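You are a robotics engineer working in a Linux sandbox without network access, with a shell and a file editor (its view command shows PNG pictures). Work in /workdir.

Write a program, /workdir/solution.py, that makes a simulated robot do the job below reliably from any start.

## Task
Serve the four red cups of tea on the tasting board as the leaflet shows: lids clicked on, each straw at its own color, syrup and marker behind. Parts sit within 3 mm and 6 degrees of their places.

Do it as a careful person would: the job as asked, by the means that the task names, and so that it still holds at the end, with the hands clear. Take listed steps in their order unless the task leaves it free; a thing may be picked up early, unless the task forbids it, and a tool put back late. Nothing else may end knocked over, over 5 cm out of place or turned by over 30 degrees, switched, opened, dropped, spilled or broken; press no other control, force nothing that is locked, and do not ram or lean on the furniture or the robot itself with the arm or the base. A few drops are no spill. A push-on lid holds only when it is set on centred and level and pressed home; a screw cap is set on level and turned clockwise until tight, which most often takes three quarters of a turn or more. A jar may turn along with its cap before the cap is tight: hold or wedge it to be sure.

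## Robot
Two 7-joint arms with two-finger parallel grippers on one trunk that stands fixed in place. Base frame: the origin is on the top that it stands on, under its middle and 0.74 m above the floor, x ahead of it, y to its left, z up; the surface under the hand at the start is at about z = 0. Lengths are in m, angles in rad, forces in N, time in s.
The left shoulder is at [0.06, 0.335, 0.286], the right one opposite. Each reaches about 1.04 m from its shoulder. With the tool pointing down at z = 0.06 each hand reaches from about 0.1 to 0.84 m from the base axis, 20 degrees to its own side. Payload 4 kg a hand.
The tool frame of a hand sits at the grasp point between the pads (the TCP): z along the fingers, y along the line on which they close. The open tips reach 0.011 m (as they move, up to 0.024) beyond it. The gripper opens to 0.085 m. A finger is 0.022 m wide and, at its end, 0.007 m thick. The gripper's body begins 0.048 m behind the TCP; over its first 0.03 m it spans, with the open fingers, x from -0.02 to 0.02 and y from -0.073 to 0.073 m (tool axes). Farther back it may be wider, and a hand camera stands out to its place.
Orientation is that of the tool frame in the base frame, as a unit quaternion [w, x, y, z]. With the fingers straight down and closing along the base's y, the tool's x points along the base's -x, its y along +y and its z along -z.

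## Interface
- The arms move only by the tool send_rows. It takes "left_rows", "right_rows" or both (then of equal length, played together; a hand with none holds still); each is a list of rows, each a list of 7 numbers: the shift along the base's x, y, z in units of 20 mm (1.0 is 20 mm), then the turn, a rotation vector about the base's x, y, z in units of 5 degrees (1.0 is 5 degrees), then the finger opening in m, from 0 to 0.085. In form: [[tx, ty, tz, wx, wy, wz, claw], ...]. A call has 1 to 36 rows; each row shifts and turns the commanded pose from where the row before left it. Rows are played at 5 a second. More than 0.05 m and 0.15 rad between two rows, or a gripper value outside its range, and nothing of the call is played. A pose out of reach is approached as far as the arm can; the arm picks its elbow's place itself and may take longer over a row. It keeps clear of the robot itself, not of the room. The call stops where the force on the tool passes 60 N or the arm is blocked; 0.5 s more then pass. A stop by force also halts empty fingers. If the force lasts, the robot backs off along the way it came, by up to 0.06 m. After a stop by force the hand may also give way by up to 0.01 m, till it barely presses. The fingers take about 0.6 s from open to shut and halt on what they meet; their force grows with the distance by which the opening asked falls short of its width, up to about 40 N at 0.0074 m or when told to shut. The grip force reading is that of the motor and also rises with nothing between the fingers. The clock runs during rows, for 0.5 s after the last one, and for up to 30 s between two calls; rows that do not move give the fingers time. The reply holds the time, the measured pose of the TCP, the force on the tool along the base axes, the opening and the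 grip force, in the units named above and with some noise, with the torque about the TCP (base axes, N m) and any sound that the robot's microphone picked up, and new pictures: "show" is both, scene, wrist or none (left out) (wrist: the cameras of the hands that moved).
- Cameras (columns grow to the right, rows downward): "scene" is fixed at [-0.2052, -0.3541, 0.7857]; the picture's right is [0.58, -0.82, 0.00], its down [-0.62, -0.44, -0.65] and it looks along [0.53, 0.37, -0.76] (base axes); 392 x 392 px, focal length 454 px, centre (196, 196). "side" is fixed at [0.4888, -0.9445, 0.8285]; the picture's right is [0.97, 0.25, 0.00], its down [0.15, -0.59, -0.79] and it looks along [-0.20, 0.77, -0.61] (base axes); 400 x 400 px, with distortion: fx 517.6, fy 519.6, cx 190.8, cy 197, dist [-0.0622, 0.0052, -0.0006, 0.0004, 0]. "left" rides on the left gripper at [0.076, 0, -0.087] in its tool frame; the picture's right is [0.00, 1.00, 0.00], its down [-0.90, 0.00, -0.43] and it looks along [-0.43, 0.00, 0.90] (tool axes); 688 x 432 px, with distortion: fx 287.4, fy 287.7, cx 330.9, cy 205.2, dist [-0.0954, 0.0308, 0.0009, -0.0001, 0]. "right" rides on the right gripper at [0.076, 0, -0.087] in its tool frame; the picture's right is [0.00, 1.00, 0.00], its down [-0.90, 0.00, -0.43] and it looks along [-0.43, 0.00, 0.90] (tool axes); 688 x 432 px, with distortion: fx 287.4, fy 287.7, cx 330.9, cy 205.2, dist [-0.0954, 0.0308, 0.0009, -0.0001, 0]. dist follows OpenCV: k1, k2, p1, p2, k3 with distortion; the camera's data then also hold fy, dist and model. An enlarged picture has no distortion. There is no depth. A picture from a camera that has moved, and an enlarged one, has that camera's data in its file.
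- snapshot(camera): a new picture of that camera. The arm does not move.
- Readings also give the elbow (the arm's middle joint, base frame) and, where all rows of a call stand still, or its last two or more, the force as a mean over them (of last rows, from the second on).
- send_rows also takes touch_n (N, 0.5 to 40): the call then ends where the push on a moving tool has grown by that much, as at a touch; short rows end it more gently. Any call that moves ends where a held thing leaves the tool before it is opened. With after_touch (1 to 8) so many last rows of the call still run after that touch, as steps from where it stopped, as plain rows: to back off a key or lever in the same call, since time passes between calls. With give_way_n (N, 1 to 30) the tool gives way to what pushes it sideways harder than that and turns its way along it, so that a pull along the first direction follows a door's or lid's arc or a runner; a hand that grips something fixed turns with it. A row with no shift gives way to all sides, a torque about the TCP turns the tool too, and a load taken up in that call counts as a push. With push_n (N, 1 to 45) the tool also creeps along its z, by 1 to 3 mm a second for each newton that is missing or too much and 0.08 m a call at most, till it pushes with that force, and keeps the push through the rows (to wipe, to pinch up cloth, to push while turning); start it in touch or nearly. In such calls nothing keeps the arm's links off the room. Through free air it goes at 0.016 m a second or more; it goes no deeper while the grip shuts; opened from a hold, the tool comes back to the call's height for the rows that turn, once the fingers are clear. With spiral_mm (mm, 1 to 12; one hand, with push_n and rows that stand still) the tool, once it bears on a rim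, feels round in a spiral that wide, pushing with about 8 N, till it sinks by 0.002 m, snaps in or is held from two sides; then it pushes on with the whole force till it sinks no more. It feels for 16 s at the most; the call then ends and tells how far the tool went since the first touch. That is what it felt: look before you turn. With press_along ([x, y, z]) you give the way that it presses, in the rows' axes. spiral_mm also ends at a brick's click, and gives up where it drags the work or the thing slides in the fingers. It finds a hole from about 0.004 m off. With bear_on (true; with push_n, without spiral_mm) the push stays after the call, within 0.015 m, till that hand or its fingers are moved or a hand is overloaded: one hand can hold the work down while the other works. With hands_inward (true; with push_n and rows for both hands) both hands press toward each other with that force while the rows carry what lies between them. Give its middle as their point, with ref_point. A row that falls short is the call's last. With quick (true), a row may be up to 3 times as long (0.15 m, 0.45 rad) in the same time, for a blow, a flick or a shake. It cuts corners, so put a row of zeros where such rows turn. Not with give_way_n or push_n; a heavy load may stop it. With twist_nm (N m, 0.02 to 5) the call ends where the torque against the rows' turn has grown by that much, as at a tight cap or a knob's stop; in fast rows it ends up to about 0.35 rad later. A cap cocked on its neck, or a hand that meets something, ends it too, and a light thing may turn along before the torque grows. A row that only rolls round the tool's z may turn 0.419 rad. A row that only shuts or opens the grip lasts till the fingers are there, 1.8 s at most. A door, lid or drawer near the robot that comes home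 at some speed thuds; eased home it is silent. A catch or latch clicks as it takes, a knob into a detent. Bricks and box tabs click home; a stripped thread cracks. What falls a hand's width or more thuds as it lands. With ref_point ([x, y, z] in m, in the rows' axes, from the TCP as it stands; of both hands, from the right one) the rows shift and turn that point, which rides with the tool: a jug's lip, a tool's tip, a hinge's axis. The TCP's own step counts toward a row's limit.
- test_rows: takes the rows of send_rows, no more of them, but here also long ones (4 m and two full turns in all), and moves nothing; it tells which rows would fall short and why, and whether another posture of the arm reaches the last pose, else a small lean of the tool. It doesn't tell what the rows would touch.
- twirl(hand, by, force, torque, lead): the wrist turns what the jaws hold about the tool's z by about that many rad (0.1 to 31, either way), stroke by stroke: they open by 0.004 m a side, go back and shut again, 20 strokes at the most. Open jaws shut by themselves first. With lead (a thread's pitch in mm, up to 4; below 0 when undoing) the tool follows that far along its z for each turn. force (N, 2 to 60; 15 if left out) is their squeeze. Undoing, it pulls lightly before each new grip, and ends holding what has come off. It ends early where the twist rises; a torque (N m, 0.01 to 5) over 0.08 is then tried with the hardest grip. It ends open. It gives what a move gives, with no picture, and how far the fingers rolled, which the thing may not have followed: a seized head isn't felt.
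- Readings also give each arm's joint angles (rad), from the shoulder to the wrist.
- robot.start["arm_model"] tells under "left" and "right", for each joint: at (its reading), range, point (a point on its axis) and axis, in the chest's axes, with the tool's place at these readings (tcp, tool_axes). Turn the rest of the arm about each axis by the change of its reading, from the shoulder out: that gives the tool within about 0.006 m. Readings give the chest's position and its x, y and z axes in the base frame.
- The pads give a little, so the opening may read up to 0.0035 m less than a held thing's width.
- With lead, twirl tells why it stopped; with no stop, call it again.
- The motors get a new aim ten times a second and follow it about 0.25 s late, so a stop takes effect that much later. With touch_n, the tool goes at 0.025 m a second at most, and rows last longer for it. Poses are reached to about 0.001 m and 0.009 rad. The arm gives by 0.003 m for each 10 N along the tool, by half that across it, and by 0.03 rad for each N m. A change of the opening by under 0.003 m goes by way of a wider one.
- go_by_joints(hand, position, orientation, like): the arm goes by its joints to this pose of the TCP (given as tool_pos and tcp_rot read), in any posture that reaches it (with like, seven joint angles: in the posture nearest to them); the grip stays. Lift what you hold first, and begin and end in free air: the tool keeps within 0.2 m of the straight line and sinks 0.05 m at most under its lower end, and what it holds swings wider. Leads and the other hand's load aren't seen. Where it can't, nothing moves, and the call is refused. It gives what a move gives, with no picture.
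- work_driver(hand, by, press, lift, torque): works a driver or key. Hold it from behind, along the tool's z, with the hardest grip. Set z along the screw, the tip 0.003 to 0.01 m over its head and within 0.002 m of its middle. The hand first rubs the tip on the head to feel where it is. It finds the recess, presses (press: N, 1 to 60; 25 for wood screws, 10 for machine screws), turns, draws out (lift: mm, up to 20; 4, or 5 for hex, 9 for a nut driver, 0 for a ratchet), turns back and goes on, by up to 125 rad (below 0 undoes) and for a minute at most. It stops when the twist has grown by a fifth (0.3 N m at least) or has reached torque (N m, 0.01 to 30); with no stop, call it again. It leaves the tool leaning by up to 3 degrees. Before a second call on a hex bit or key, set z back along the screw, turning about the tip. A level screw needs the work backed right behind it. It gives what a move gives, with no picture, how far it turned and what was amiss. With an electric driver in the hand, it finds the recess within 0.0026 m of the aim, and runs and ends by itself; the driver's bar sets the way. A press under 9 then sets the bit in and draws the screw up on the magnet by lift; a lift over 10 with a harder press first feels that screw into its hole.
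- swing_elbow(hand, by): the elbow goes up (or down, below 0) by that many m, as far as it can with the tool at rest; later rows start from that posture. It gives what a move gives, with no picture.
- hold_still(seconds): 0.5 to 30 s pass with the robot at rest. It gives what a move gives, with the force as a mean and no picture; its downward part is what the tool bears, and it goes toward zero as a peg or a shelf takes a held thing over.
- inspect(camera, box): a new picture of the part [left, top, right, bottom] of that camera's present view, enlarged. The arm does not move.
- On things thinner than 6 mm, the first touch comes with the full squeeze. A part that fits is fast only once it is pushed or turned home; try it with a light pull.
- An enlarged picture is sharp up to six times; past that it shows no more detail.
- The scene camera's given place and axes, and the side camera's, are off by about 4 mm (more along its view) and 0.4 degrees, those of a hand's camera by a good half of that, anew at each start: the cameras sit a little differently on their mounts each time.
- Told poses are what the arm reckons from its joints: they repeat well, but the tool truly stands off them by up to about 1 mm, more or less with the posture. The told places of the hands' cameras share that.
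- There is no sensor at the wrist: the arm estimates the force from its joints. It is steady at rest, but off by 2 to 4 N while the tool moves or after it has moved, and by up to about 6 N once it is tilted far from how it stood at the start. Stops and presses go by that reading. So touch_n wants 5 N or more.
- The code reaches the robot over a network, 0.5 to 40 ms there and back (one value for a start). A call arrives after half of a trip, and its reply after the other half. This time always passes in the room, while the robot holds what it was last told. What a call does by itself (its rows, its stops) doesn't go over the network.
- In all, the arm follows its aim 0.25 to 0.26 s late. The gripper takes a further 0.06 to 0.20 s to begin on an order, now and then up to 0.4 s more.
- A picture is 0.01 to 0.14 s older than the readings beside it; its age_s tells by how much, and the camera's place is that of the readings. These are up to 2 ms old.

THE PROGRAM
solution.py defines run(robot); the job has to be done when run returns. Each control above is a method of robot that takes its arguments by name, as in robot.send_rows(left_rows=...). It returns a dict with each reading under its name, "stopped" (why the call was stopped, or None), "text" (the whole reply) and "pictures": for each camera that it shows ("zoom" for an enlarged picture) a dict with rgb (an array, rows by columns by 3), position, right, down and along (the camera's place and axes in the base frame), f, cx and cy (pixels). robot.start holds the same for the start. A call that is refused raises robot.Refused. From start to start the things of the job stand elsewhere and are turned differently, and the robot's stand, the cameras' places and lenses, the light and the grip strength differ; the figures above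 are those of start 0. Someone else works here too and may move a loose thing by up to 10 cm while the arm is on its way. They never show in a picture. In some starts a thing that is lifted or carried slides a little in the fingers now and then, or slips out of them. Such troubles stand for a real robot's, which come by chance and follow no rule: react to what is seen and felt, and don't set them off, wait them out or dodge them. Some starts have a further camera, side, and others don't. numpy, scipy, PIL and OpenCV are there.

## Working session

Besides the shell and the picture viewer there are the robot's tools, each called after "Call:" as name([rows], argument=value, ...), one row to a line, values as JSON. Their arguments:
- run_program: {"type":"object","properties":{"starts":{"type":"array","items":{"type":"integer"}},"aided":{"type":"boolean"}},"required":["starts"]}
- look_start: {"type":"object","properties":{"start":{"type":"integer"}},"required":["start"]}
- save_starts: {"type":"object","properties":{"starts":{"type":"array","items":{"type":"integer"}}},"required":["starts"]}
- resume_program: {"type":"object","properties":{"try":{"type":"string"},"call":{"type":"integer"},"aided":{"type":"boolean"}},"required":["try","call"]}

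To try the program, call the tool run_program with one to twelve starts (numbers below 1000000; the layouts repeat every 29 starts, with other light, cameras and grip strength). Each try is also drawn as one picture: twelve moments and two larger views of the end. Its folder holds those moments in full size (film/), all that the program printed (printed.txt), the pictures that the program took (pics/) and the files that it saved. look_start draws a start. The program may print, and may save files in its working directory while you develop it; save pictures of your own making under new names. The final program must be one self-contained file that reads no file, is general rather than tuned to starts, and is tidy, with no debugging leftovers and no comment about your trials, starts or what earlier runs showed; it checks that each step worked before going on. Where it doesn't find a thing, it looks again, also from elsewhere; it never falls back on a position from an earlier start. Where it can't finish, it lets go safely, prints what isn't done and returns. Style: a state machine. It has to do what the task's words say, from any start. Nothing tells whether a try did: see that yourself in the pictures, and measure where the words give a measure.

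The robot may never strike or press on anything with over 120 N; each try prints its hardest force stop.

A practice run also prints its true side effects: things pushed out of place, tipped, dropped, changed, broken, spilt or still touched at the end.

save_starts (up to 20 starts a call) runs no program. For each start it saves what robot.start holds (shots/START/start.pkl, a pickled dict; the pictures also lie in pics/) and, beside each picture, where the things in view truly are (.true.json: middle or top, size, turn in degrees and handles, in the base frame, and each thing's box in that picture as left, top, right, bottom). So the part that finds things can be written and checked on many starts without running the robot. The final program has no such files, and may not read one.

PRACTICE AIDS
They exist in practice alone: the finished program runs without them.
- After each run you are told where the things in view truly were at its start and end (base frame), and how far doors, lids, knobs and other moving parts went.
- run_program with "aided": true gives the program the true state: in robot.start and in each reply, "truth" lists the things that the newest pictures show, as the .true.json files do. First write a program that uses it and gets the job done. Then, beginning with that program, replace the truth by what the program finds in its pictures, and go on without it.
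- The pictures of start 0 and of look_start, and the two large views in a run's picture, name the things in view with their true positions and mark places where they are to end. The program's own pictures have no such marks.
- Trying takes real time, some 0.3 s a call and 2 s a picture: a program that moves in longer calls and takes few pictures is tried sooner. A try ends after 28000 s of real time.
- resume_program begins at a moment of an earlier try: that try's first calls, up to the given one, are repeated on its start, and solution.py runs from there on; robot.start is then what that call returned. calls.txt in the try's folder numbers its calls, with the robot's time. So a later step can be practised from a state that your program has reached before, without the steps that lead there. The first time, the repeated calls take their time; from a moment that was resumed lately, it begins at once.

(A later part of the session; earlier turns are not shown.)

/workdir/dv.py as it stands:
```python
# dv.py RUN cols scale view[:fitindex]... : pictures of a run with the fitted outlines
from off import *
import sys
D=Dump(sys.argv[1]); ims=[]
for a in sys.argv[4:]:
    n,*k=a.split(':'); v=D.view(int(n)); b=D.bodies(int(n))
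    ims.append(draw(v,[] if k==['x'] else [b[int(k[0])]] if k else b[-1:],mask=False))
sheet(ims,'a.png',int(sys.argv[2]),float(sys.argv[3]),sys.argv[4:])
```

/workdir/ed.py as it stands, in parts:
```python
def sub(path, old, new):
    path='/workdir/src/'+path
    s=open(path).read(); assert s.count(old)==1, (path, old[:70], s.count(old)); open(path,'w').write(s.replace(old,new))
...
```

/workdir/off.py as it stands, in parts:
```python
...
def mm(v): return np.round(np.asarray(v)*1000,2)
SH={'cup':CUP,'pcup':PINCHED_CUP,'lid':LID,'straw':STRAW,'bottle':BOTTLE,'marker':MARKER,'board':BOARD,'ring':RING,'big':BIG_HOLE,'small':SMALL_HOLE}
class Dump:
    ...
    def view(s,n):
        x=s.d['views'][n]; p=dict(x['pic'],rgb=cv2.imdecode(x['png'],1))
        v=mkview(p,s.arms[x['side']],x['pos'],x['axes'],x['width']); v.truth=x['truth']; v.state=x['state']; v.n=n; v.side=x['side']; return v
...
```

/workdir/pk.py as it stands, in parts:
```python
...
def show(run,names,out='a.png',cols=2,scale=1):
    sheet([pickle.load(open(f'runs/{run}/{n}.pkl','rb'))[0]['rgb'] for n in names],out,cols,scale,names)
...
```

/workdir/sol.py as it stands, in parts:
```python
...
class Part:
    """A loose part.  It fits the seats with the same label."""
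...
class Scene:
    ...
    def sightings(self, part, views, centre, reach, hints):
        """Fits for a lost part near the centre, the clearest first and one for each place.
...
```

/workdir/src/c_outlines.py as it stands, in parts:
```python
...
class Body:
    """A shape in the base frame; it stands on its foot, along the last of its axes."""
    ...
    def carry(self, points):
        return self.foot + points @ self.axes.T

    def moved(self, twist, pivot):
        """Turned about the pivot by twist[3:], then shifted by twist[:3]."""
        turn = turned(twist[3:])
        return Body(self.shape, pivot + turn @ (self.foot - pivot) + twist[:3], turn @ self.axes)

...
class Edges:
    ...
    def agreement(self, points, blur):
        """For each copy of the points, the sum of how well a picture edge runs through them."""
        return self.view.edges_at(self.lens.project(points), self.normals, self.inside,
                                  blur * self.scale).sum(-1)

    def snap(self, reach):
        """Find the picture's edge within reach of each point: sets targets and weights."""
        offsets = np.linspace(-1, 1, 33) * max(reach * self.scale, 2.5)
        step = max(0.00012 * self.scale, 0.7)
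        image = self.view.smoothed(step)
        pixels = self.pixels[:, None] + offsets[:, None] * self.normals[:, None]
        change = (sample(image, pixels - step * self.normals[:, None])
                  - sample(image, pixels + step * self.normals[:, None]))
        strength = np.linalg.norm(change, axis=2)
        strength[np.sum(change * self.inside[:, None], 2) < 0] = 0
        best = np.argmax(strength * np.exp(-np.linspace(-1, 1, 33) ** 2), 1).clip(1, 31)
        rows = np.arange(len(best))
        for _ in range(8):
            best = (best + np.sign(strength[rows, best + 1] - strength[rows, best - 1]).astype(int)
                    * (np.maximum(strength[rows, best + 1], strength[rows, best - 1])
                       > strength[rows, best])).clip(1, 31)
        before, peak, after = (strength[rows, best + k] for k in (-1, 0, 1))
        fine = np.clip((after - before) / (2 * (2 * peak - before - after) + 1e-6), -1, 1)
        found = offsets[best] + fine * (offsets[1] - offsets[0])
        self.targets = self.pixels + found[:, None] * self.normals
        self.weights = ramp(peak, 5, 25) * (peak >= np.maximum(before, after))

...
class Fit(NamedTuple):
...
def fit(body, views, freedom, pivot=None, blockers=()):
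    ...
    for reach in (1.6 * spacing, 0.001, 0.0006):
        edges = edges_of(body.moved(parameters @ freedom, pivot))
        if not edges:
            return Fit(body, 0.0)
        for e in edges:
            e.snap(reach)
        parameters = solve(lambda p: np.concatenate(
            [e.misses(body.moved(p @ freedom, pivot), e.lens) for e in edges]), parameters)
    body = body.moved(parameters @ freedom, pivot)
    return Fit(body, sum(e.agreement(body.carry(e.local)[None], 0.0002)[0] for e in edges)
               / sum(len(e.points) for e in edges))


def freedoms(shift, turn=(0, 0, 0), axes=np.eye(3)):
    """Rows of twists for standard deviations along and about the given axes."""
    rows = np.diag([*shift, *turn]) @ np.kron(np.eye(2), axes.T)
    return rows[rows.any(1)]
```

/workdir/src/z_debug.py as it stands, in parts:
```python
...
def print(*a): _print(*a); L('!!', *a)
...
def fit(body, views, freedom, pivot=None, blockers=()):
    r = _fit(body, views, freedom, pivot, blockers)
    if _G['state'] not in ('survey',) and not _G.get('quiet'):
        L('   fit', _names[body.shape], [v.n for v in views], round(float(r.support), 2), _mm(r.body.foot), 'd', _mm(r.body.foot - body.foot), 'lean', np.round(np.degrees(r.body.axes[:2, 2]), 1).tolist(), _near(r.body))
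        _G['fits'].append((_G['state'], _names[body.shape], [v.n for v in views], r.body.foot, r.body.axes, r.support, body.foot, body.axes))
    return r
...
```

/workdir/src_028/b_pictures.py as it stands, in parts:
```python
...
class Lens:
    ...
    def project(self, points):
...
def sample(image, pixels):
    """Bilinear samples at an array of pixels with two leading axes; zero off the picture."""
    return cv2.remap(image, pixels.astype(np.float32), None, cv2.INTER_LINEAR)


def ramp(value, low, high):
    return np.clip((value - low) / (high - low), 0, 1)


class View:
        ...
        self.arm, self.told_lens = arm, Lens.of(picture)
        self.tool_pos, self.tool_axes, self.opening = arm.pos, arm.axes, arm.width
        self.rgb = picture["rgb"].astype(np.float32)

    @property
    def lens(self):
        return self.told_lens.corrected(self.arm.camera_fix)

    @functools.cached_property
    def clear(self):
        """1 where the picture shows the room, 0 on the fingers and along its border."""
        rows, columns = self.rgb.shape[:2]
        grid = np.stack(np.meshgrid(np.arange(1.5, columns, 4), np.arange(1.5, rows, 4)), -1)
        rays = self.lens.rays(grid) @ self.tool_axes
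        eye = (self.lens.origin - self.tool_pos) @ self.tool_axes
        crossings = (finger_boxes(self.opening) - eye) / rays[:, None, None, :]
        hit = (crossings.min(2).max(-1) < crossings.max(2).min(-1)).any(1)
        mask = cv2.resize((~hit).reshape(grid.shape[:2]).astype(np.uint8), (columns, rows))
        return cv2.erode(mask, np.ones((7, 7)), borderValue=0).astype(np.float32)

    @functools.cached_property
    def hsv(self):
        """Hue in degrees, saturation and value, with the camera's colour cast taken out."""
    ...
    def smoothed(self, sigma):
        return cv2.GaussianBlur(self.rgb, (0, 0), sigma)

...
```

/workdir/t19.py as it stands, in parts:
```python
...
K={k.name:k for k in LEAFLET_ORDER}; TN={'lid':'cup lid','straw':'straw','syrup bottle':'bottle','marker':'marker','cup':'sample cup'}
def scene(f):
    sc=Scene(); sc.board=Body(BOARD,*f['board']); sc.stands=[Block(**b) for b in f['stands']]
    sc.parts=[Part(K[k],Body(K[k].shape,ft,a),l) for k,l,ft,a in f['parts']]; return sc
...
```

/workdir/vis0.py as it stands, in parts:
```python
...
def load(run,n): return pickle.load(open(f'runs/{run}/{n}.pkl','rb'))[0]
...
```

```bash
cd /workdir && cat src/h_planner.py; grep -l spiral *.py src*/*.py; grep -h '!!' runs/0[2-3]*/log.txt | sed -E 's/^ *[0-9.]+ !! //; s/[0-9]+\.[0-9]+//g; s/(blue|green|pink|yellow)//' | sort | uniq -c | sort -rn | head -30
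```

```text
# ---------------------------------------------------------------------------------------------
# Choosing hands, poses and routes
# ---------------------------------------------------------------------------------------------

YAWS = np.arange(24) * math.tau / 24
LOOK_AHEAD = 0.055
MEETING_POINT = np.array([0.36, 0.0, 0.39])


def slant(hold):
    """The pitch of the hand at which a held part stands upright."""
    return math.atan2(hold.axes[0, 2], -hold.axes[2, 2])


def lies_across(hold):
    """Whether a part is held so that it can't be seated without a new grip."""
    return abs(slant(hold)) > 1.1


def gripped_height(hold):
    """How far up its axis a held part passes the fingertips."""
    return ((0, 0, 0.02) - hold.foot) @ hold.axes[:, 2]


def lean_toward(body, yaw):
    return math.atan2(body.axes[:, 2] @ level(yaw), body.axes[2, 2])


def gripping_yaws(body):
    """The yaws at which the fingers close square to the body's axis."""
    return bearing(body.axes[:, 2]) + YAWS[::12] if math.sin(body.lean) > 0.25 else YAWS


def pose_holding(hold, foot, yaw):
    """The pose in which a held part stands upright with its foot at this point."""
    pose = Pose(np.zeros(3), yaw, slant(hold))
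    return pose.moved(foot - pose.carry(hold.foot))


def pose_gripping(hold, body, yaw):
    """The pose, at about this yaw, in which the hand has the body in this hold."""
    yaw = max(gripping_yaws(body), key=lambda other: math.cos(other - yaw))
    pose = Pose(np.zeros(3), yaw, math.remainder(slant(hold) + lean_toward(body, yaw), math.tau))
    height = gripped_height(hold)
    return pose.moved(body.at(height) - pose.carry(hold.at(height)))


def frame_gripping(hold, body):
    """The one frame in which the hand has the body exactly in this hold."""
    axes = body.axes @ hold.axes.T
    return Frame(body.foot - axes @ hold.foot, axes)


def clearance(points, obstacles):
    middle = points.mean(0)
    reach = np.linalg.norm(points - middle, axis=1).max() + 0.03
    return min([0.03] + [obstacle.distance(points).min() for obstacle in obstacles
                         if obstacle.could_touch(middle, reach)])


def crowding(gap):
    """The cost of passing something by this gap."""
    return math.inf if gap < 0.0015 else (max(0.02 - gap, 0) / 0.008) ** 2


class Plan(NamedTuple):
    cost: float
    arm: Arm
    part: Part
    seat: Seat
    hold: Body
    grip: Grip
    yaw: float

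    @property
    def hands_over(self):
        return lies_across(self.hold)

    def pick_pose(self):
        """Where the hand grips the part as it was last seen, just clear of the table."""
        pose = pose_gripping(self.hold, self.part.body, self.yaw)
        return pose.moved(max(0.0005 - pose.carry(self.grip.points)[:, 2].min(), 0) * UP)


class Planner:
    """Keeps the hands off the things on the table, the mast and each other."""

    def __init__(self, scene, arms):
        self.scene, self.arms = scene, arms

    def other(self, arm):
        return self.arms[1 - self.arms.index(arm)]

    def robot_gap(self, arm, pose, hand, other_pose):
        """The gap of a hand and its forearm to the mast, both arms' stands and the other arm."""
        other = self.other(arm)
        elbow, wrist, _ = arm.posture(pose)
        other_elbow, other_wrist, _ = other.posture(other_pose)
        links = np.concatenate([np.linspace(elbow, wrist, 7), np.linspace(wrist, hand.mean(0), 4)])
        rods = [MAST, *POST, (other.shoulder, other_elbow, 0.07), (other_elbow, other_wrist, 0.07),
                (other_wrist, other_pose.pos, 0.1),
                *((at_height(a.shoulder, 0.0), a.shoulder, 0.053) for a in self.arms)]
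        return min(min(distance_to_rod(hand, *rod).min(),
                       distance_to_rod(links, *rod).min() - LINK_RADIUS) for rod in rods)

    def site_cost(self, arm, pose, grip, obstacles, ahead=0.0):
        """The cost of working in this pose, and of looking from above it."""
        above = pose.moved(0.09 * UP + ahead * level(pose.yaw))
        cost = arm.posture(pose)[2] + 0.5 * arm.posture(above)[2]
        if cost < math.inf:
            hand = pose.carry(grip.points)
            floor = hand[:, 2].min() + 0.002
            cost += crowding(clearance(hand, [o for o in (*obstacles, TABLE) if o.top > floor]))
        if cost < math.inf:
            cost += max(crowding(self.robot_gap(arm, p, p.carry(grip.points[::3]),
                                                self.other(arm).rest) - 0.003) for p in (pose, above))
        return cost

    def pick_cost(self, arm, part, pose, grip, obstacles):
        """The same for taking a part; a pose like one that has failed costs more."""
        return self.site_cost(arm, pose, grip, obstacles) + sum(
            6 * math.exp(math.cos(pose.yaw - failed.yaw) - 1 - apart(pose.pos, failed.pos) / 0.02)
            for failed in part.failed_picks)

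    def pick_yaws(self, arm, part, hold, grip):
        """Costs and yaws for taking a part, the best first."""
        obstacles, ranked = self.scene.obstacles(part), []
        others = [p.body for p in self.scene.parts
                  if p is not part and apart(p.body.foot, part.body.foot) < 0.1]
        axis = np.linspace(part.body.at(0.03), part.body.at(part.kind.shape.height), 6)
        for yaw in gripping_yaws(part.body):
            pose = pose_gripping(hold, part.body, yaw)
            hidden = sum(body.hides(axis, pose.carry(CAMERA_AT)).mean() for body in others)
            ranked.append((self.pick_cost(arm, part, pose, grip, obstacles) + 2 * hidden, yaw))
        return sorted(ranked)

    def place_yaws(self, arm, seat, part, hold, grip):
        """Costs and yaws for seating a held part, the best first."""
        if slant(hold) < -0.3:
            return [(math.inf, 0.0)]
        stack = [part, *(s.part for s in (seat.below, seat.below and seat.below.below) if s)]
        obstacles = self.scene.obstacles(*stack)
        foot = self.scene.target(seat).foot + seat.kind.home * UP
        return sorted((self.site_cost(arm, pose_holding(hold, foot, yaw), grip, obstacles,
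                                      LOOK_AHEAD), yaw) for yaw in YAWS)

    def direct_plans(self, seats, parts, grip):
        """Ways to take a part by its top; one that can't be seated so is set down on the way."""
        kind = seats[0].kind
        for arm, pitch in itertools.product(self.arms, grip.pitches):
            hold = kind.hold(grip, pitch)
            places = [min(self.place_yaws(arm, seat, parts[0], hold, grip)[0][0],
                          30 if kind.stands_alone else 60) for seat in seats]
            for part in parts:
                pick, yaw = self.pick_yaws(arm, part, hold, grip)[0]
                for seat, place in zip(seats, places):
                    yield Plan(pick + place + 2.5 * abs(pitch), arm, part, seat, hold, grip, yaw)

    def rescue_plans(self, seats, part, grip):
        """Ways to take a part as it lies, in order to pass it to the other hand."""
        kind, obstacles = part.kind, self.scene.obstacles(part)
        for arm, yaw, pitch, height, depth in itertools.product(
                self.arms, gripping_yaws(part.body), grip.pitches, grip.heights, grip.depths):
            hold = kind.hold(grip, pitch - lean_toward(part.body, yaw), height, depth)
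            if lies_across(hold):
                cost = (self.pick_cost(arm, part, pose_gripping(hold, part.body, yaw), grip, obstacles)
                        + 6 + 4 * abs(pitch) + 20 * abs(height - kind.shape.height / 2) - 300 * depth)
                yield from (Plan(cost, arm, part, seat, hold, grip, yaw) for seat in seats)

    def plans(self, seats, parts):
        """All ways to bring the parts to the seats; tight or rare grips only for those left over."""
        kind, plans = parts[0].kind, []
        for grip, tight in itertools.product(kind.grips, (False, True)):
            plans += self.direct_plans(seats, parts, grip.tight if tight else grip)
            for part in filter(lambda part: part.fallen and kind.lying_grip, parts):
                plans += self.rescue_plans(seats, part, kind.lying_grip.tight if tight else kind.lying_grip)
            plans = [plan for plan in plans if plan.cost < math.inf and plan.part.label == plan.seat.label]
            parts = [part for part in parts if all(plan.part is not part for plan in plans)]
            if not parts:
                break
        return plans

    def next_plan(self, seats, parts, active):
        """The cheapest move out of the cheapest way to fill the seats; stray parts go first."""
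        costed = [plan._replace(cost=plan.cost + 0.4 * (plan.arm is not active)
                                + 2 * plan.part.setbacks[plan.arm]
                                + apart(plan.part.body.foot, self.scene.target(plan.seat).foot))
                  for plan in self.plans(seats, parts)]
        options = {(plan.part, plan.seat): plan for plan in sorted(costed, key=lambda plan: -plan.cost)}
        ways = [[options[pair] for pair in zip(some_parts, some_seats) if pair in options]
                for some_parts in itertools.permutations(parts, min(len(parts), len(seats)))
                for some_seats in itertools.combinations(seats, len(some_parts))]
        way = min(ways, key=lambda plans: sum(plan.cost - 1000 for plan in plans))
        return min(way, key=lambda plan: (not plan.part.astray, plan.cost), default=None)

    @staticmethod
    def offers(arm, hold):
        """Poses in which a hand holds out a part with its top toward the other hand."""
        angle = slant(hold)
        for share, swing in itertools.product((0.5, 0.4, 0.6), (0.0, 0.3, -0.3)):
            yield Pose(MEETING_POINT, arm.sign * (math.copysign(math.pi / 2, angle) + swing),
                       share * angle)

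    def taking_holds(self, plan, offered):
        """Holds in which the other hand can take the offered part and seat it, the best first.

        With the two hands crosswise, the taker's camera sees best how the part has slid.
        """
        giver, taker, kind = plan.arm, self.other(plan.arm), plan.part.kind
        hand = spatial.cKDTree(giver.pos + hand_points(plan.grip.width) @ giver.axes.T)
        ranked = []
        for pitch in SEATING_PITCHES:
            upright = kind.hold(kind.grip, pitch)
            place = min(self.place_yaws(taker, plan.seat, plan.part, upright, kind.grip)[0][0], 30)
            for spin in YAWS[::6]:
                hold = replace(upright, axes=upright.axes @ turned(spin * UP))
                frame = frame_gripping(hold, offered)
                gap = hand.query(frame.pos + kind.grip.points @ frame.axes.T)[0].min()
                parallel = abs(frame.axes[:, 1] @ giver.axes[:, 1])
                ranked.append((place + 2.5 * pitch + crowding(gap) + 8 * parallel
                               - 0.3 * frame.axes[0, 0], hold))
        return [hold for cost, hold in sorted(ranked, key=lambda pair: pair[0]) if cost < math.inf]

    def way_out(self, part, held):
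        """The least level shift that takes a held part from under the rims of the others."""
        rims = [other.block for other in self.scene.parts if other is not part and not other.fallen]
        shifts = (distance * level(yaw) for distance in np.arange(0, 0.03, 0.003) for yaw in YAWS)
        points = held.surface()
        return next((shift for shift in shifts if clearance(points + shift, rims) > 0.002), 0 * UP)

    def free_spots(self, plan, hold):
        """Poses that put the held part on the open table where it is easy to take up again."""
        obstacles = self.scene.obstacles(plan.part)
        cells = PLAN[::15, ::15].reshape(-1, 3).astype(float)
        bases = [Block(point, 0.3, 0.14) for point in (np.zeros(3), *(a.shoulder for a in self.arms))]
        room = np.min([obstacle.distance(cells + 0.01 * UP) for obstacle in obstacles + bases], 0)
        off = np.linalg.norm(cells - self.scene.board.foot, axis=1)
        usable = (room > 0.044) & (cells[:, 0] > 0.1) & (off < 0.33)
        for cell in cells[usable][np.argsort((off - 5 * np.minimum(room, 0.08))[usable])]:
            poses = [Pose(cell + 0.025 * UP, yaw, 0.0) if lies_across(hold)
                     else pose_holding(hold, cell, yaw) for yaw in YAWS[::2]]
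            costs = [self.site_cost(plan.arm, pose, plan.grip, obstacles) for pose in poses]
            if min(costs) < 2:
                yield poses[np.argmin(costs)]

    def route(self, arm, goal, points, obstacles):
        """Legs that go up, across and down, no higher than the points of the tool need."""
        start, other_pose = arm.pose, self.other(arm).pose
        for z in np.arange(min(start.pos[2], goal.pos[2]), 0.47, 0.025):
            ends = start.lifted_to(min(z + 0.1, max(z, goal.pos[2]))), goal.lifted_to(z)
            sweep = arm.sweep(*ends)
            poses = arm.steps(sweep, 0.8)[1:-1]
            in_reach = [arm.posture(pose)[2] < math.inf for pose in poses]
            if in_reach == sorted(in_reach) and all(
                    clearance(pose.carry(points), obstacles) > 0.017
                    and self.robot_gap(arm, pose, pose.carry(points[::3]), other_pose) > 0.003
                    for pose in poses):
                legs = [arm.line(start, ends[0]), sweep, arm.line(ends[1], goal)]
                if arm.would_pass(legs):
                    return legs
        return None

    def vantages(self, arm, point, height, yaw):
        """Poses from which the camera sees the point from about this height and yaw, best first."""
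        ranked = []
        offsets = [np.zeros(3)] + [distance * level(angle) for distance in (0.06, 0.13, 0.21, 0.3)
                                   for angle in YAWS[::3]]
        for swing, pitch in itertools.product((0, 0.3, -0.3, 0.6, -0.6, 1.0, -1.0), (0.0, 0.15, 0.3)):
            turn = Pose(np.zeros(3), yaw + swing, pitch)
            sight = turn.axes @ (-0.3, 0.0, 0.954)
            for offset in offsets:
                eye = at_height(point + offset, height)
                pose = turn.moved(eye - turn.carry(CAMERA_AT))
                cost = (abs(swing) + 0.5 * pitch + 3 * np.linalg.norm(offset)
                        + 8 * np.sum((unit(point - eye) - sight) ** 2))
                ranked.append((cost + 3 * arm.posture(pose)[2], pose))
        other_pose, hand = self.other(arm).pose, hand_points(FULLY_OPEN)[::3]
        obstacles = self.scene.obstacles()
        return (pose for cost, pose in sorted(ranked, key=lambda pair: pair[0])
                if cost < math.inf and clearance(pose.carry(hand), obstacles) > 0.025
                and self.robot_gap(arm, pose, pose.carry(hand), other_pose) > 0.03)


exp5.py
     84 not done: the  straw
     63 carry: the right arm stopped: the held thing left the tool
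     41 carry: the left arm stopped: the held thing left the tool
     34 not done: the lid at 
     26 not done: the syrup bottle
     24 not done: the marker
     12 aim: the place for the  straw was not where it had been
      8 offer: it found no way there; nothing moved
      8 grasp: the fingers met something on their way round the straw
      6 insert: the marker stopped  m short
      6 grasp: the fingers closed to  m on the straw
      6 grasp: the fingers closed to  m on the lid
      5 insert: the  straw met something on its way down
      4 search: a lid is lost
      4 offer: the straw can't be made out in the fingers
      4 not done: the cup at 
      3 search: the left arm stopped: stopped (left hand): the force on the tool passed its limit at 60 N (the readings are from after the stop); the commanded pose is now the measured one
      2 search: the left arm stopped: stopped in row 4 (left hand): the force on the tool passed its limit at 66 N (the readings are from after the stop); the commanded pose is now the measured one
      2 search: the left arm stopped: stopped in row 4 (left hand): the force on the tool passed its limit at 64 N (the readings are from after the stop); the commanded pose is now the measured one
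      2 search: the left arm stopped: stopped (left hand): the force on the tool passed its limit at 64 N (the readings are from after the stop); the commanded pose is now the measured one
      2 insert: the lid at  stopped  m short
      2 grasp: the right arm stopped: stopped in row 6 (right hand): the held thing left the tool; the commanded pose is now the measured one
      2 a lid is nowhere to be seen
      1 take: the left arm stopped: stopped in row 11 (right hand): the held thing left the tool; the commanded pose is now the measured one
      1 take: the left arm can't unwind
      1 take: it found no way there; nothing moved
      1 survey: the right arm stopped: out of reach
      1 search: the left arm stopped: stopped in row 5 (left hand): the force on the tool passed its limit at 70 N (the readings are from after the stop); the commanded pose is now the measured one
      1 search: the left arm stopped: stopped in row 3 (left hand): the force on the tool passed its limit at 61 N (the readings are from after the stop); the commanded pose is now the measured one
      1 search: the left arm stopped: stopped in row 3 (left hand): the force on the tool passed its limit at 60 N (the readings are from after the stop); the commanded pose is now the measured one
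```

```bash
cd /workdir && grep -n -B8 -A12 spiral exp5.py; grep -l 'insert: the marker' runs/0[2-3]*/log.txt; for r in runs/037*; do python3 - <<EOF
import pickle,cv2,numpy as np
d=pickle.load(open('$r/dump.pkl','rb'))
o={}
for v in d['views'][:10]:
    im=cv2.imdecode(v['png'],1); o.setdefault(v['side'],[]).append((im.min(2)>=250).mean())
lid=[round(float(f[5]),2) for f in d['fits'] if f[1]=='lid' and f[0] in('approach','grasp')]
mk=[round(float(f[5]),2) for f in d['fits'] if f[1]=='marker' and f[0] in('aim',)]
print('$r',{k:round(float(np.mean(x)),2) for k,x in o.items()},'lid',min(lid),'marker',mk)
EOF
done
```

```text
22-            x.by(h,[0,0,-0.0012],hold=2)
23-            if x.last[h+'_contact_force'][2]>25: break
24-        x.grip(h,0.064); x.by(h,[0,0,0.05]); x.snap(h,f'lide{k}'); at(ring[k],0.18)
25-    for k,(c,off) in enumerate([((0.395,-0.144),0),((0.395,-0.216),0.0015)]):
26-        at(c,0.22,R=tool(0.6),claw=0.018); at(c,0.11); fine(np.array(c)); at(c,0.102,step=0.01); x.grip(h,0.002); x.snap(h,f'strg{k}')
27-        at(c,0.22,step=0.02); at(ring[k],0.22,R=tool(0.0)); at(ring[k],0.165,hold=2); fine(ring[k]+[off,0]); p=x.snap(h,f'strh{k}'); x.zoom(h,box(p,[*ring[k],0.07],115),f'strz{k}')
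28-        x.by(h,[0,0,-0.07],touch_n=6,step=0.004); p=x.snap(h,f'strd{k}');x.zoom(h,box(p,[*ring[k],0.07],115),f'strdz{k}')
29-        if x.pos(h)[2]>0.14:
30:            x.move(h,push_n=8,spiral_mm=3,hold=3)
31-            x.by(h,[0,0,-0.06],touch_n=6,step=0.004)
32-        x.grip(h,0.018); at(ring[k],0.22)
runs/020_start1/log.txt
runs/020_start10/log.txt
runs/020_start7/log.txt
runs/037_start62/log.txt
runs/037_start66/log.txt
runs/037_start58 {'right': 0.0, 'left': 0.01} lid 0.76 marker [0.83, 0.83]
runs/037_start59 {'right': 0.0, 'left': 0.0} lid 0.79 marker [0.64, 0.65]
runs/037_start60 {'right': 0.0, 'left': 0.01} lid 0.79 marker [0.87, 0.87]
runs/037_start61 {'right': 0.0, 'left': 0.0} lid 0.79 marker [0.9, 0.9]
runs/037_start62 {'right': 0.21, 'left': 0.01} lid 0.34 marker [0.37, 0.41, 0.26, 0.26, 0.32, 0.33, 0.48, 0.49]
runs/037_start63 {'right': 0.0, 'left': 0.0} lid 0.61 marker [0.86, 0.86]
runs/037_start64 {'right': 0.0, 'left': 0.02} lid 0.04 marker [0.9, 0.91]
runs/037_start65 {'right': 0.0, 'left': 0.01} lid 0.76 marker [0.61, 0.88]
runs/037_start66 {'right': 0.0, 'left': 0.0} lid 0.72 marker [0.89, 0.88, 0.88, 0.87]
runs/037_start67 {'right': 0.0, 'left': 0.01} lid 0.8 marker [0.84, 0.84]
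runs/037_start68 {'right': 0.0, 'left': 0.01} lid 0.77 marker [0.76, 0.76]
runs/037_start69 {'right': 0.01, 'left': 0.04} lid 0.78 marker [0.37, 0.74]
```

```bash
cd /workdir && ls shots | tr '\n' ' '; python3 - <<'EOF'
import pickle,glob,numpy as np
rows=[]
for f in glob.glob('shots/*/start.pkl'):
    d=pickle.load(open(f,'rb'))
    for s in ('left','right'):
        im=d['pictures'][s]['rgb']; rows.append((round(float((im.min(2)>=250).mean()),2),int(np.median(im[:300].mean(2))),f.split('/')[1],s))
rows.sort(key=lambda r:r[1]); print(len(rows)); print(rows[:6]); print(rows[-12:])
EOF
```

```text
0 1 10 11 12 13 14 15 16 17 18 19 2 20 21 22 23 24 25 26 27 28 3 4 5 6 7 8 9 58
[(0.0, 115, '15', 'left'), (0.0, 117, '24', 'left'), (0.0, 122, '23', 'left'), (0.0, 122, '23', 'right'), (0.0, 122, '9', 'left'), (0.0, 125, '3', 'left')]
[(0.0, 161, '0', 'right'), (0.0, 164, '9', 'right'), (0.0, 165, '12', 'right'), (0.01, 166, '16', 'left'), (0.0, 166, '16', 'right'), (0.0, 172, '14', 'right'), (0.0, 173, '6', 'left'), (0.01, 177, '11', 'right'), (0.0, 179, '21', 'right'), (0.04, 179, '7', 'right'), (0.01, 182, '6', 'right'), (0.0, 184, '11', 'left')]
```

```bash
cd /workdir && python3 dv.py 037_start62 3 0.9 0:x 2:x 4:x 7:x 139 145
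```

```text
(no output)
```

View /workdir/a.png

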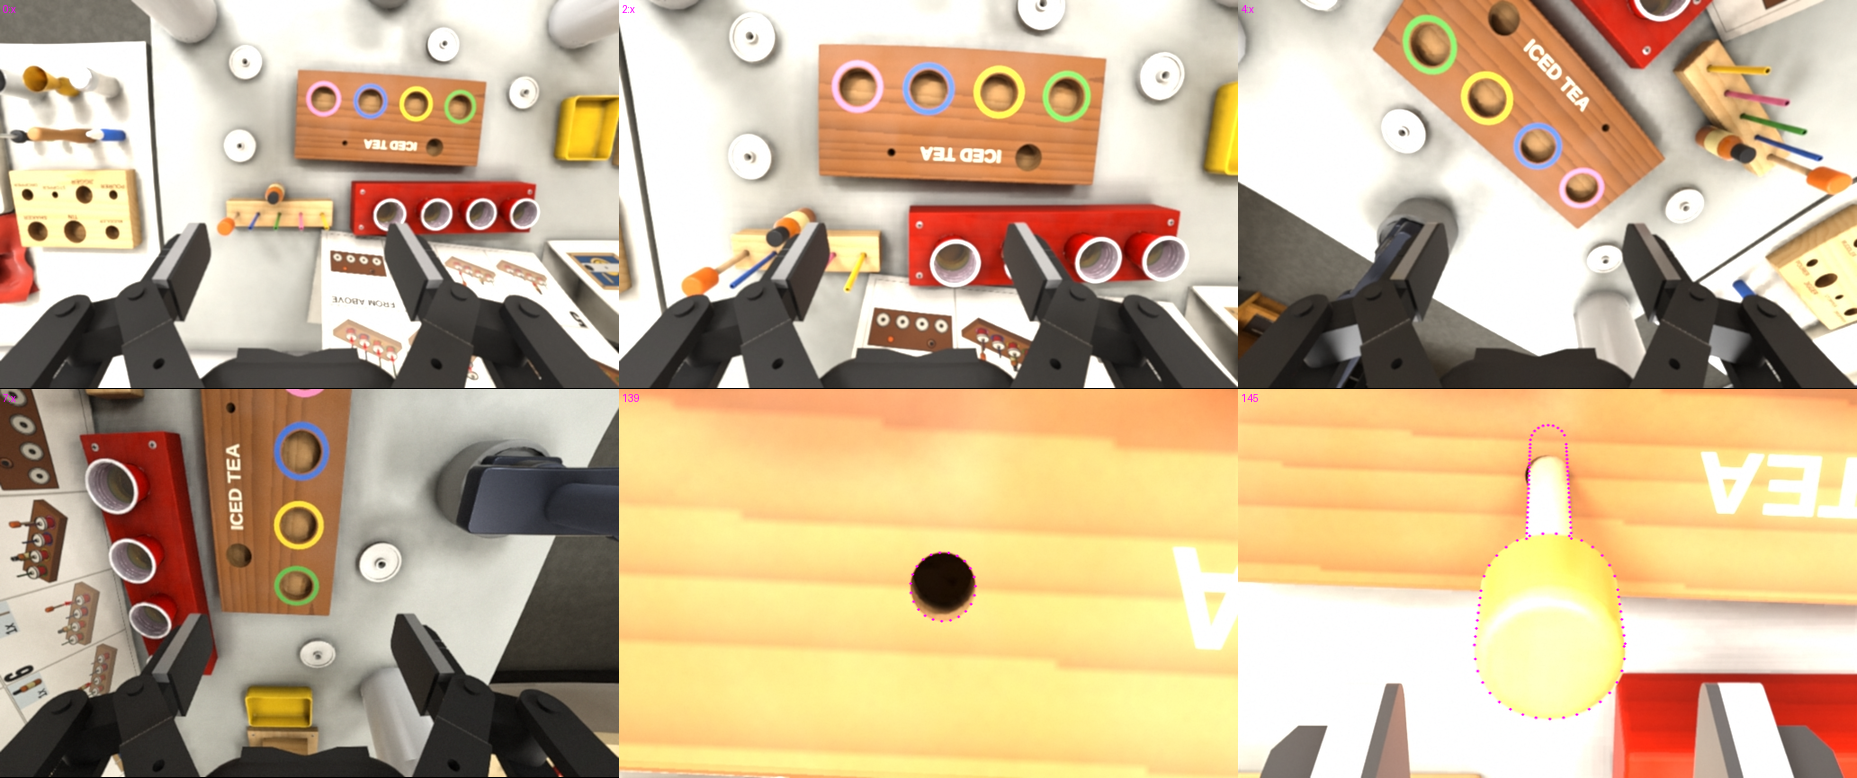

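Call:
save_starts(starts=[5000,5001,5002,5003,5004,5005,5006,5007,5008,5009,5010,5011,5012,5013,5014,5015,5016,5017,5018,5019])

```text
shots/5000: start.pkl, pics/000_scene.true.json, pics/000_right.true.json, pics/000_left.true.json, pics/000_side.true.json
shots/5001: start.pkl, pics/000_scene.true.json, pics/000_right.true.json, pics/000_left.true.json, pics/000_side.true.json
shots/5002: start.pkl, pics/000_scene.true.json, pics/000_right.true.json, pics/000_left.true.json, pics/000_side.true.json
shots/5003: start.pkl, pics/000_scene.true.json, pics/000_right.true.json, pics/000_left.true.json, pics/000_side.true.json
shots/5004: start.pkl, pics/000_scene.true.json, pics/000_right.true.json, pics/000_left.true.json, pics/000_side.true.json
shots/5005: start.pkl, pics/000_scene.true.json, pics/000_right.true.json, pics/000_left.true.json, pics/000_side.true.json
shots/5006: start.pkl, pics/000_scene.true.json, pics/000_right.true.json, pics/000_left.true.json, pics/000_side.true.json
shots/5007: start.pkl, pics/000_scene.true.json, pics/000_right.true.json, pics/000_left.true.json, pics/000_side.true.json
shots/5008: start.pkl, pics/000_scene.true.json, pics/000_right.true.json, pics/000_left.true.json, pics/000_side.true.json
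shots/5009: start.pkl, pics/000_scene.true.json, pics/000_right.true.json, pics/000_left.true.json, pics/000_side.true.json
shots/5010: start.pkl, pics/000_scene.true.json, pics/000_right.true.json, pics/000_left.true.json, pics/000_side.true.json
shots/5011: start.pkl, pics/000_scene.true.json, pics/000_right.true.json, pics/000_left.true.json, pics/000_side.true.json
shots/5012: start.pkl, pics/000_scene.true.json, pics/000_right.true.json, pics/000_left.true.json, pics/000_side.true.json
shots/5013: start.pkl, pics/000_scene.true.json, pics/000_right.true.json, pics/000_left.true.json, pics/000_side.true.json
shots/5014: start.pkl, pics/000_scene.true.json, pics/000_right.true.json, pics/000_left.true.json, pics/000_side.true.json
shots/5015: start.pkl, pics/000_scene.true.json, pics/000_right.true.json, pics/000_left.true.json, pics/000_side.true.json
shots/5016: start.pkl, pics/000_scene.true.json, pics/000_right.true.json, pics/000_left.true.json, pics/000_side.true.json
shots/5017: start.pkl, pics/000_scene.true.json, pics/000_right.true.json, pics/000_left.true.json, pics/000_side.true.json
shots/5018: start.pkl, pics/000_scene.true.json, pics/000_right.true.json, pics/000_left.true.json, pics/000_side.true.json
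shots/5019: start.pkl, pics/000_scene.true.json, pics/000_right.true.json, pics/000_left.true.json, pics/000_side.true.json
```

Call:
save_starts(starts=[5020,5021,5022,5023,5024,5025,5026,5027,5028,5029,5030,5031,5032,5033,5034,5035,5036,5037,5038,62])

```text
shots/5020: start.pkl, pics/000_scene.true.json, pics/000_right.true.json, pics/000_left.true.json, pics/000_side.true.json
shots/5021: start.pkl, pics/000_scene.true.json, pics/000_right.true.json, pics/000_left.true.json, pics/000_side.true.json
shots/5022: start.pkl, pics/000_scene.true.json, pics/000_right.true.json, pics/000_left.true.json, pics/000_side.true.json
shots/5023: start.pkl, pics/000_scene.true.json, pics/000_right.true.json, pics/000_left.true.json, pics/000_side.true.json
shots/5024: start.pkl, pics/000_scene.true.json, pics/000_right.true.json, pics/000_left.true.json, pics/000_side.true.json
shots/5025: start.pkl, pics/000_scene.true.json, pics/000_right.true.json, pics/000_left.true.json, pics/000_side.true.json
shots/5026: start.pkl, pics/000_scene.true.json, pics/000_right.true.json, pics/000_left.true.json, pics/000_side.true.json
shots/5027: start.pkl, pics/000_scene.true.json, pics/000_right.true.json, pics/000_left.true.json, pics/000_side.true.json
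shots/5028: start.pkl, pics/000_scene.true.json, pics/000_right.true.json, pics/000_left.true.json, pics/000_side.true.json
shots/5029: start.pkl, pics/000_scene.true.json, pics/000_right.true.json, pics/000_left.true.json, pics/000_side.true.json
shots/5030: start.pkl, pics/000_scene.true.json, pics/000_right.true.json, pics/000_left.true.json, pics/000_side.true.json
shots/5031: start.pkl, pics/000_scene.true.json, pics/000_right.true.json, pics/000_left.true.json, pics/000_side.true.json
shots/5032: start.pkl, pics/000_scene.true.json, pics/000_right.true.json, pics/000_left.true.json, pics/000_side.true.json
shots/5033: start.pkl, pics/000_scene.true.json, pics/000_right.true.json, pics/000_left.true.json, pics/000_side.true.json
shots/5034: start.pkl, pics/000_scene.true.json, pics/000_right.true.json, pics/000_left.true.json, pics/000_side.true.json
shots/5035: start.pkl, pics/000_scene.true.json, pics/000_right.true.json, pics/000_left.true.json, pics/000_side.true.json
shots/5036: start.pkl, pics/000_scene.true.json, pics/000_right.true.json, pics/000_left.true.json, pics/000_side.true.json
shots/5037: start.pkl, pics/000_scene.true.json, pics/000_right.true.json, pics/000_left.true.json, pics/000_side.true.json
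shots/5038: start.pkl, pics/000_scene.true.json, pics/000_right.true.json, pics/000_left.true.json, pics/000_side.true.json
shots/62: start.pkl, pics/000_scene.true.json, pics/000_right.true.json, pics/000_left.true.json, pics/000_side.true.json
```

Call:
save_starts(starts=[5040,5041,5042,5043,5044,5045,5046,5047,5048,5049,5050,5051,5052,5053,5054,5055,5056,5057,5058,5059])

```text
shots/5040: start.pkl, pics/000_scene.true.json, pics/000_right.true.json, pics/000_left.true.json, pics/000_side.true.json
shots/5041: start.pkl, pics/000_scene.true.json, pics/000_right.true.json, pics/000_left.true.json, pics/000_side.true.json
shots/5042: start.pkl, pics/000_scene.true.json, pics/000_right.true.json, pics/000_left.true.json, pics/000_side.true.json
shots/5043: start.pkl, pics/000_scene.true.json, pics/000_right.true.json, pics/000_left.true.json, pics/000_side.true.json
shots/5044: start.pkl, pics/000_scene.true.json, pics/000_right.true.json, pics/000_left.true.json, pics/000_side.true.json
shots/5045: start.pkl, pics/000_scene.true.json, pics/000_right.true.json, pics/000_left.true.json, pics/000_side.true.json
shots/5046: start.pkl, pics/000_scene.true.json, pics/000_right.true.json, pics/000_left.true.json, pics/000_side.true.json
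shots/5047: start.pkl, pics/000_scene.true.json, pics/000_right.true.json, pics/000_left.true.json, pics/000_side.true.json
shots/5048: start.pkl, pics/000_scene.true.json, pics/000_right.true.json, pics/000_left.true.json, pics/000_side.true.json
shots/5049: start.pkl, pics/000_scene.true.json, pics/000_right.true.json, pics/000_left.true.json, pics/000_side.true.json
shots/5050: start.pkl, pics/000_scene.true.json, pics/000_right.true.json, pics/000_left.true.json, pics/000_side.true.json
shots/5051: start.pkl, pics/000_scene.true.json, pics/000_right.true.json, pics/000_left.true.json, pics/000_side.true.json
shots/5052: start.pkl, pics/000_scene.true.json, pics/000_right.true.json, pics/000_left.true.json, pics/000_side.true.json
shots/5053: start.pkl, pics/000_scene.true.json, pics/000_right.true.json, pics/000_left.true.json, pics/000_side.true.json
shots/5054: start.pkl, pics/000_scene.true.json, pics/000_right.true.json, pics/000_left.true.json, pics/000_side.true.json
shots/5055: start.pkl, pics/000_scene.true.json, pics/000_right.true.json, pics/000_left.true.json, pics/000_side.true.json
shots/5056: start.pkl, pics/000_scene.true.json, pics/000_right.true.json, pics/000_left.true.json, pics/000_side.true.json
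shots/5057: start.pkl, pics/000_scene.true.json, pics/000_right.true.json, pics/000_left.true.json, pics/000_side.true.json
shots/5058: start.pkl, pics/000_scene.true.json, pics/000_right.true.json, pics/000_left.true.json, pics/000_side.true.json
shots/5059: start.pkl, pics/000_scene.true.json, pics/000_right.true.json, pics/000_left.true.json, pics/000_side.true.json
```

```bash
cd /workdir && cat > t23.py <<'EOF'
import pickle,glob,numpy as np,cv2
rows=[]
for f in glob.glob('shots/*/start.pkl'):
    d=pickle.load(open(f,'rb'))
    for s in ('left','right'):
        im=d['pictures'][s]['rgb']; lin=(im/255.)**2.2
        g=im.astype(np.float32).mean(2); noise=np.median(np.abs(g-cv2.GaussianBlur(g,(0,0),1.0)))
        gx=np.hypot(cv2.Sobel(cv2.GaussianBlur(g,(0,0),.5),-1,1,0),cv2.Sobel(cv2.GaussianBlur(g,(0,0),.5),-1,0,1)); g3=cv2.GaussianBlur(g,(0,0),2); gy=np.hypot(cv2.Sobel(g3,-1,1,0),cv2.Sobel(g3,-1,0,1))
        m=im.reshape(-1,3).astype(float); m=m[(m.min(1)>0.7*m.max(1))&(m.min(1)>80)&(m.max(1)<245)]; c=np.median(m,0); c/=c.mean()
        rows.append((round(float(lin.mean()),3),round(float((im.min(2)>=250).mean()),2),round(float(noise),2),round(float(np.percentile(gx,99.5)/np.percentile(gy,99.5)),2),round(c[0]/c[2],2),f.split('/')[1],s[0]))
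print(len(rows))
for k,n in ((0,'mean'),(2,'noise'),(3,'sharp'),(4,'r/b')):
    rows.sort(key=lambda r:r[k]); print(n,'median',rows[len(rows)//2][k]); print('  low',[(float(r[k]),r[5]+r[6]) for r in rows[:5]]); print('  high',[(float(r[k]),r[5]+r[6]) for r in rows[-8:]])
EOF
python3 t23.py
```

```text
178
mean median 0.278
  low [(0.158, '5026r'), (0.177, '5046l'), (0.188, '23r'), (0.192, '5038r'), (0.196, '5012l')]
  high [(0.416, '5048l'), (0.422, '5052r'), (0.424, '11l'), (0.445, '6r'), (0.472, '7r'), (0.536, '5017r'), (0.593, '5024r'), (0.602, '62r')]
noise median 0.89
  low [(0.42, '62r'), (0.51, '21r'), (0.53, '1r'), (0.53, '25r'), (0.54, '5055r')]
  high [(1.53, '5030r'), (1.54, '5051l'), (1.57, '5037l'), (1.6, '5038l'), (1.61, '5018l'), (1.62, '5010l'), (1.64, '5059l'), (1.64, '20l')]
sharp median 2.17
  low [(1.77, '23r'), (1.77, '7l'), (1.78, '5036r'), (1.78, '19r'), (1.79, '5041r')]
  high [(2.57, '5022r'), (2.6, '5045l'), (2.6, '27l'), (2.61, '5038l'), (2.67, '5057l'), (2.67, '24l'), (2.7, '5007l'), (2.72, '5054l')]
r/b median 1.15
  low [(0.95, '5047r'), (0.97, '5059l'), (0.97, '5029l'), (0.98, '15r'), (1.0, '5036r')]
  high [(1.3, '5026l'), (1.3, '5000l'), (1.31, '5033l'), (1.33, '5024r'), (1.33, '12r'), (1.34, '5000r'), (1.35, '5023r'), (1.38, '5025l')]
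```

```bash
cd /workdir && cat > e2.py <<'EOF'
from ed import *
sub('b_pictures.py','''    @functools.cached_property
    def hsv(self):''','''    @functools.cached_property
    def washed_out(self):
        """1 where the picture is so bright all round that no edge could show."""
        return cv2.erode(ramp(self.smoothed(1.0).min(2), 244, 251), np.ones((3, 3)))

    @functools.cached_property
    def hsv(self):''')
sub('c_outlines.py','''    body = body.moved(parameters @ freedom, pivot)
    return Fit(body, sum(e.agreement(body.carry(e.local)[None], 0.0002)[0] for e in edges)
               / sum(len(e.points) for e in edges))
''','''    body = body.moved(parameters @ freedom, pivot)
    found, expected = np.sum([e.evidence(body) for e in edges], 0)
    return Fit(body, found / expected)
''')
sub('c_outlines.py','''    def snap(self, reach):''','''    def evidence(self, body):
        """How many of the points lie on edges, and how many would if the body were there."""
        points = body.carry(self.local)[None]
        washed_out = sample(self.view.washed_out, self.lens.project(points))
        return self.agreement(points, 0.0002)[0], np.sum(1 - 0.75 * washed_out)

    def snap(self, reach):''')
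EOF
python3 e2.py; ./build.sh src/z_debug.py; cat t20.py; grep colour runs/037_start62/log.txt
cat > t24.py <<'EOF'
from off import *
import sys
D=Dump(sys.argv[1])
for f in D.fits:
    if f[1] in ('lid','marker') and f[0] in('approach','grasp','aim','release') :
        vs=[D.view(n) for n in f[2]]; b=Body(SH[f[1]],f[3],f[4])
        r=fit(b,vs,freedoms((0.0003,0.0003,0.0003)))
        print(f[0],f[1],f[2],round(f[5],2),'->',round(r.support,2))
EOF
python3 t24.py 037_start62 | head -50
```

```text
from t19 import *
D=Dump(sys.argv[1])
for i in map(int,sys.argv[2:]):
    f=D.d['finds'][i]; sc=scene(f); kind=K[f['kind']]; views=[D.view(n) for n in f['views']]
    part=Part(kind,Body(kind.shape,f['centre']),f['label'])
    sw=Sweep(kind.shape,views,[kind.marks(v,v.pixels_per_metre(f['centre'])/1000,f['label']) for v in views])
    bs=[Body(kind.shape,*h) for h in f['hints']]+sw.best(sw.seeds(f['centre'],f['reach'],sc.blocks()),6)
    print({(tuple(mm(t['centre']).tolist()),t['tilt']) for v in views for t in v.truth if TN[f['kind']] in t['name']})
    ss=[]
    for b in bs:
        s=fit(b,views,freedoms((0.001,0.001,0.002),(0.03,0.03,0),b.axes),b.middle,sc.blockers()); ss.append(s)
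        print(i,mm(b.middle),round(math.degrees(b.lean)),[sw.scores(b.at(sw.anchor)[None],b.axes[None,:,2],bl).round(2) for bl in (0.002,0.0004)],np.round(sw.paint(b.at(sw.anchor)[None],b.axes[None,:,2]),2).ravel(),'->',mm(s.body.middle),round(s.support,2),round(sw.paint_on(s.body),2))
    sheet([draw(v,[max(ss,key=lambda s:s.support).body],mask=False) for v in views],'a.png',2,0.8,[str(n) for n in f['views']])
 762.9    colour pink {'blue': 0.0, 'pink': 1.0, 'green': 0.0, 'yellow': 0.0}
 793.1    colour green {'blue': 0.0, 'pink': 0.0, 'green': 1.0, 'yellow': 0.0}
 835.4    colour blue {'blue': 1.0, 'pink': 0.0, 'green': 0.0, 'yellow': 0.0}
approach lid [29] 0.36 -> 0.64
grasp lid [30] 0.34 -> 0.58
approach lid [47] 0.4 -> 0.65
grasp lid [48] 0.42 -> 0.67
grasp lid [48, 47] 0.41 -> 0.66
aim lid [49] 0.59 -> 0.75
aim lid [49] 0.45 -> 0.62
release lid [51] 0.66 -> 0.82
approach lid [52] 0.38 -> 0.65
grasp lid [53] 0.36 -> 0.64
grasp lid [53, 52] 0.34 -> 0.6
approach lid [106] 0.9 -> 0.9
grasp lid [107] 0.74 -> 0.78
grasp lid [107, 106] 0.82 -> 0.84
aim lid [108] 0.74 -> 0.76
aim lid [108] 0.73 -> 0.76
release lid [110] 0.89 -> 0.89
approach lid [111] 0.94 -> 0.94
grasp lid [112] 0.9 -> 0.9
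grasp lid [112, 111] 0.92 -> 0.92
aim lid [113] 0.78 -> 0.78
aim lid [113] 0.79 -> 0.79
release lid [115] 0.9 -> 0.9
aim lid [119] 0.96 -> 0.96
aim lid [124] 0.96 -> 0.96
aim lid [129] 0.84 -> 0.86
approach marker [136] 0.75 -> 0.6
grasp marker [137] 0.78 -> 0.63
grasp marker [137, 136] 0.74 -> 0.6
aim marker [138] 0.37 -> 0.49
aim marker [138] 0.41 -> 0.51
aim marker [140] 0.26 -> 0.43
aim marker [140] 0.26 -> 0.43
aim marker [141] 0.32 -> 0.42
aim marker [141] 0.33 -> 0.41
aim marker [143] 0.48 -> 0.61
aim marker [143] 0.49 -> 0.62
release marker [145] 0.85 -> 0.66
```

```bash
cd /workdir && cat t19.py; cat > t25.py <<'EOF'
from t19 import *
D=Dump(sys.argv[1])
for i,f in enumerate(D.d['finds']):
    if f['reach']>0.1: continue
    sc=scene(f); kind=K[f['kind']]; views=[D.view(n) for n in f['views']]
    part=Part(kind,Body(kind.shape,f['centre']),f['label'])
    r=list(sc.sightings(part,views,f['centre'],f['reach'],[Body(kind.shape,*h) for h in f['hints']]))
    print(i,f['views'],[(mm(s.body.middle).tolist(),round(math.degrees(s.body.lean)),round(float(s.support),2)) for s in r[:1]])
EOF
python3 t25.py 037_start62
```

```text
# replay all recorded searches offline; prints error of the best sighting against the nearest true part that is not known
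from off import *
import sys,glob,os
from multiprocessing import Pool
K={k.name:k for k in LEAFLET_ORDER}; TN={'lid':'cup lid','straw':'straw','syrup bottle':'bottle','marker':'marker','cup':'sample cup'}
def scene(f):
    sc=Scene(); sc.board=Body(BOARD,*f['board']); sc.stands=[Block(**b) for b in f['stands']]
    sc.parts=[Part(K[k],Body(K[k].shape,ft,a),l) for k,l,ft,a in f['parts']]; return sc
def one(job):
    run,idx=job; D=Dump(run); out=[]
    for i in idx:
        f=D.d['finds'][i]; sc=scene(f); kind=K[f['kind']]; views=[D.view(n) for n in f['views']]
        part=Part(kind,Body(kind.shape,f['centre']),f['label'])
        r=list(sc.sightings(part,views,f['centre'],f['reach'],[Body(kind.shape,*h) for h in f['hints']]))
        ts={tuple(t['centre']):t for v in views for t in v.truth or [] if TN[f['kind']] in t['name']}
        known=[p.body.middle for p in sc.parts if p.kind is kind]
        ts=[t for t in ts.values() if all(np.linalg.norm(np.array(t['centre'])-k)>0.012 for k in known)]
        def err(s): return min([(np.linalg.norm(s.body.middle-t['centre']),t['tilt']) for t in ts],default=(9,0))
        out.append((run,i,f['kind'],f['reach'],[(round(float(s.support),2),round(err(s)[0]*1000,1),err(s)[1],round(math.degrees(s.body.lean))) for s in r[:3]]))
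    return out
if __name__=='__main__':
    jobs=[]
    for p in sorted(glob.glob('runs/*/dump.pkl')):
        run=p.split('/')[1]
        if int(run[:3])<int(sys.argv[1]): continue
        try: fs=pickle.load(open(p,'rb')).get('finds',[])
        except Exception: continue
        idx=[i for i,f in enumerate(fs) if 'parts' in f and (len(sys.argv)<3 or f['kind'] in sys.argv[2])]
        if idx: jobs.append((run,idx))
    with Pool(2) as p: R=sum(p.map(one,jobs,1),[])
    pickle.dump(R,open('t19.pkl','wb'))
    for r in R:
        if not r[4] or r[4][0][1]>(2.5 if r[3]<0.1 else 4) or r[4][0][0]<0.5: print(*r)
    print(len(R))
1 [35, 36, 37, 38] [([182.54, 249.16, 4.45], 1, 0.49)]
3 [43, 44, 45, 46] [([182.26, 248.31, 5.32], 1, 0.76)]
5 [58, 59, 60, 61] [([107.52, 96.2, 4.9], 1, 0.46)]
7 [66, 67, 68, 69] [([107.33, 96.53, 6.47], 154, 0.44)]
8 [70, 71, 72, 73] [([107.36, 96.52, 8.09], 163, 0.46)]
10 [78, 79, 80, 81] [([107.48, 96.14, 3.3], 10, 0.43)]
11 [82, 83, 84, 85] [([107.37, 96.98, 9.41], 163, 0.44)]
13 [90, 91, 92, 93] [([107.74, 96.34, 4.37], 3, 0.5)]
15 [98, 99, 100, 101] [([107.78, 96.54, 4.51], 5, 0.43)]
16 [102, 103, 104, 105] [([108.05, 96.7, 4.4], 7, 0.49)]
```

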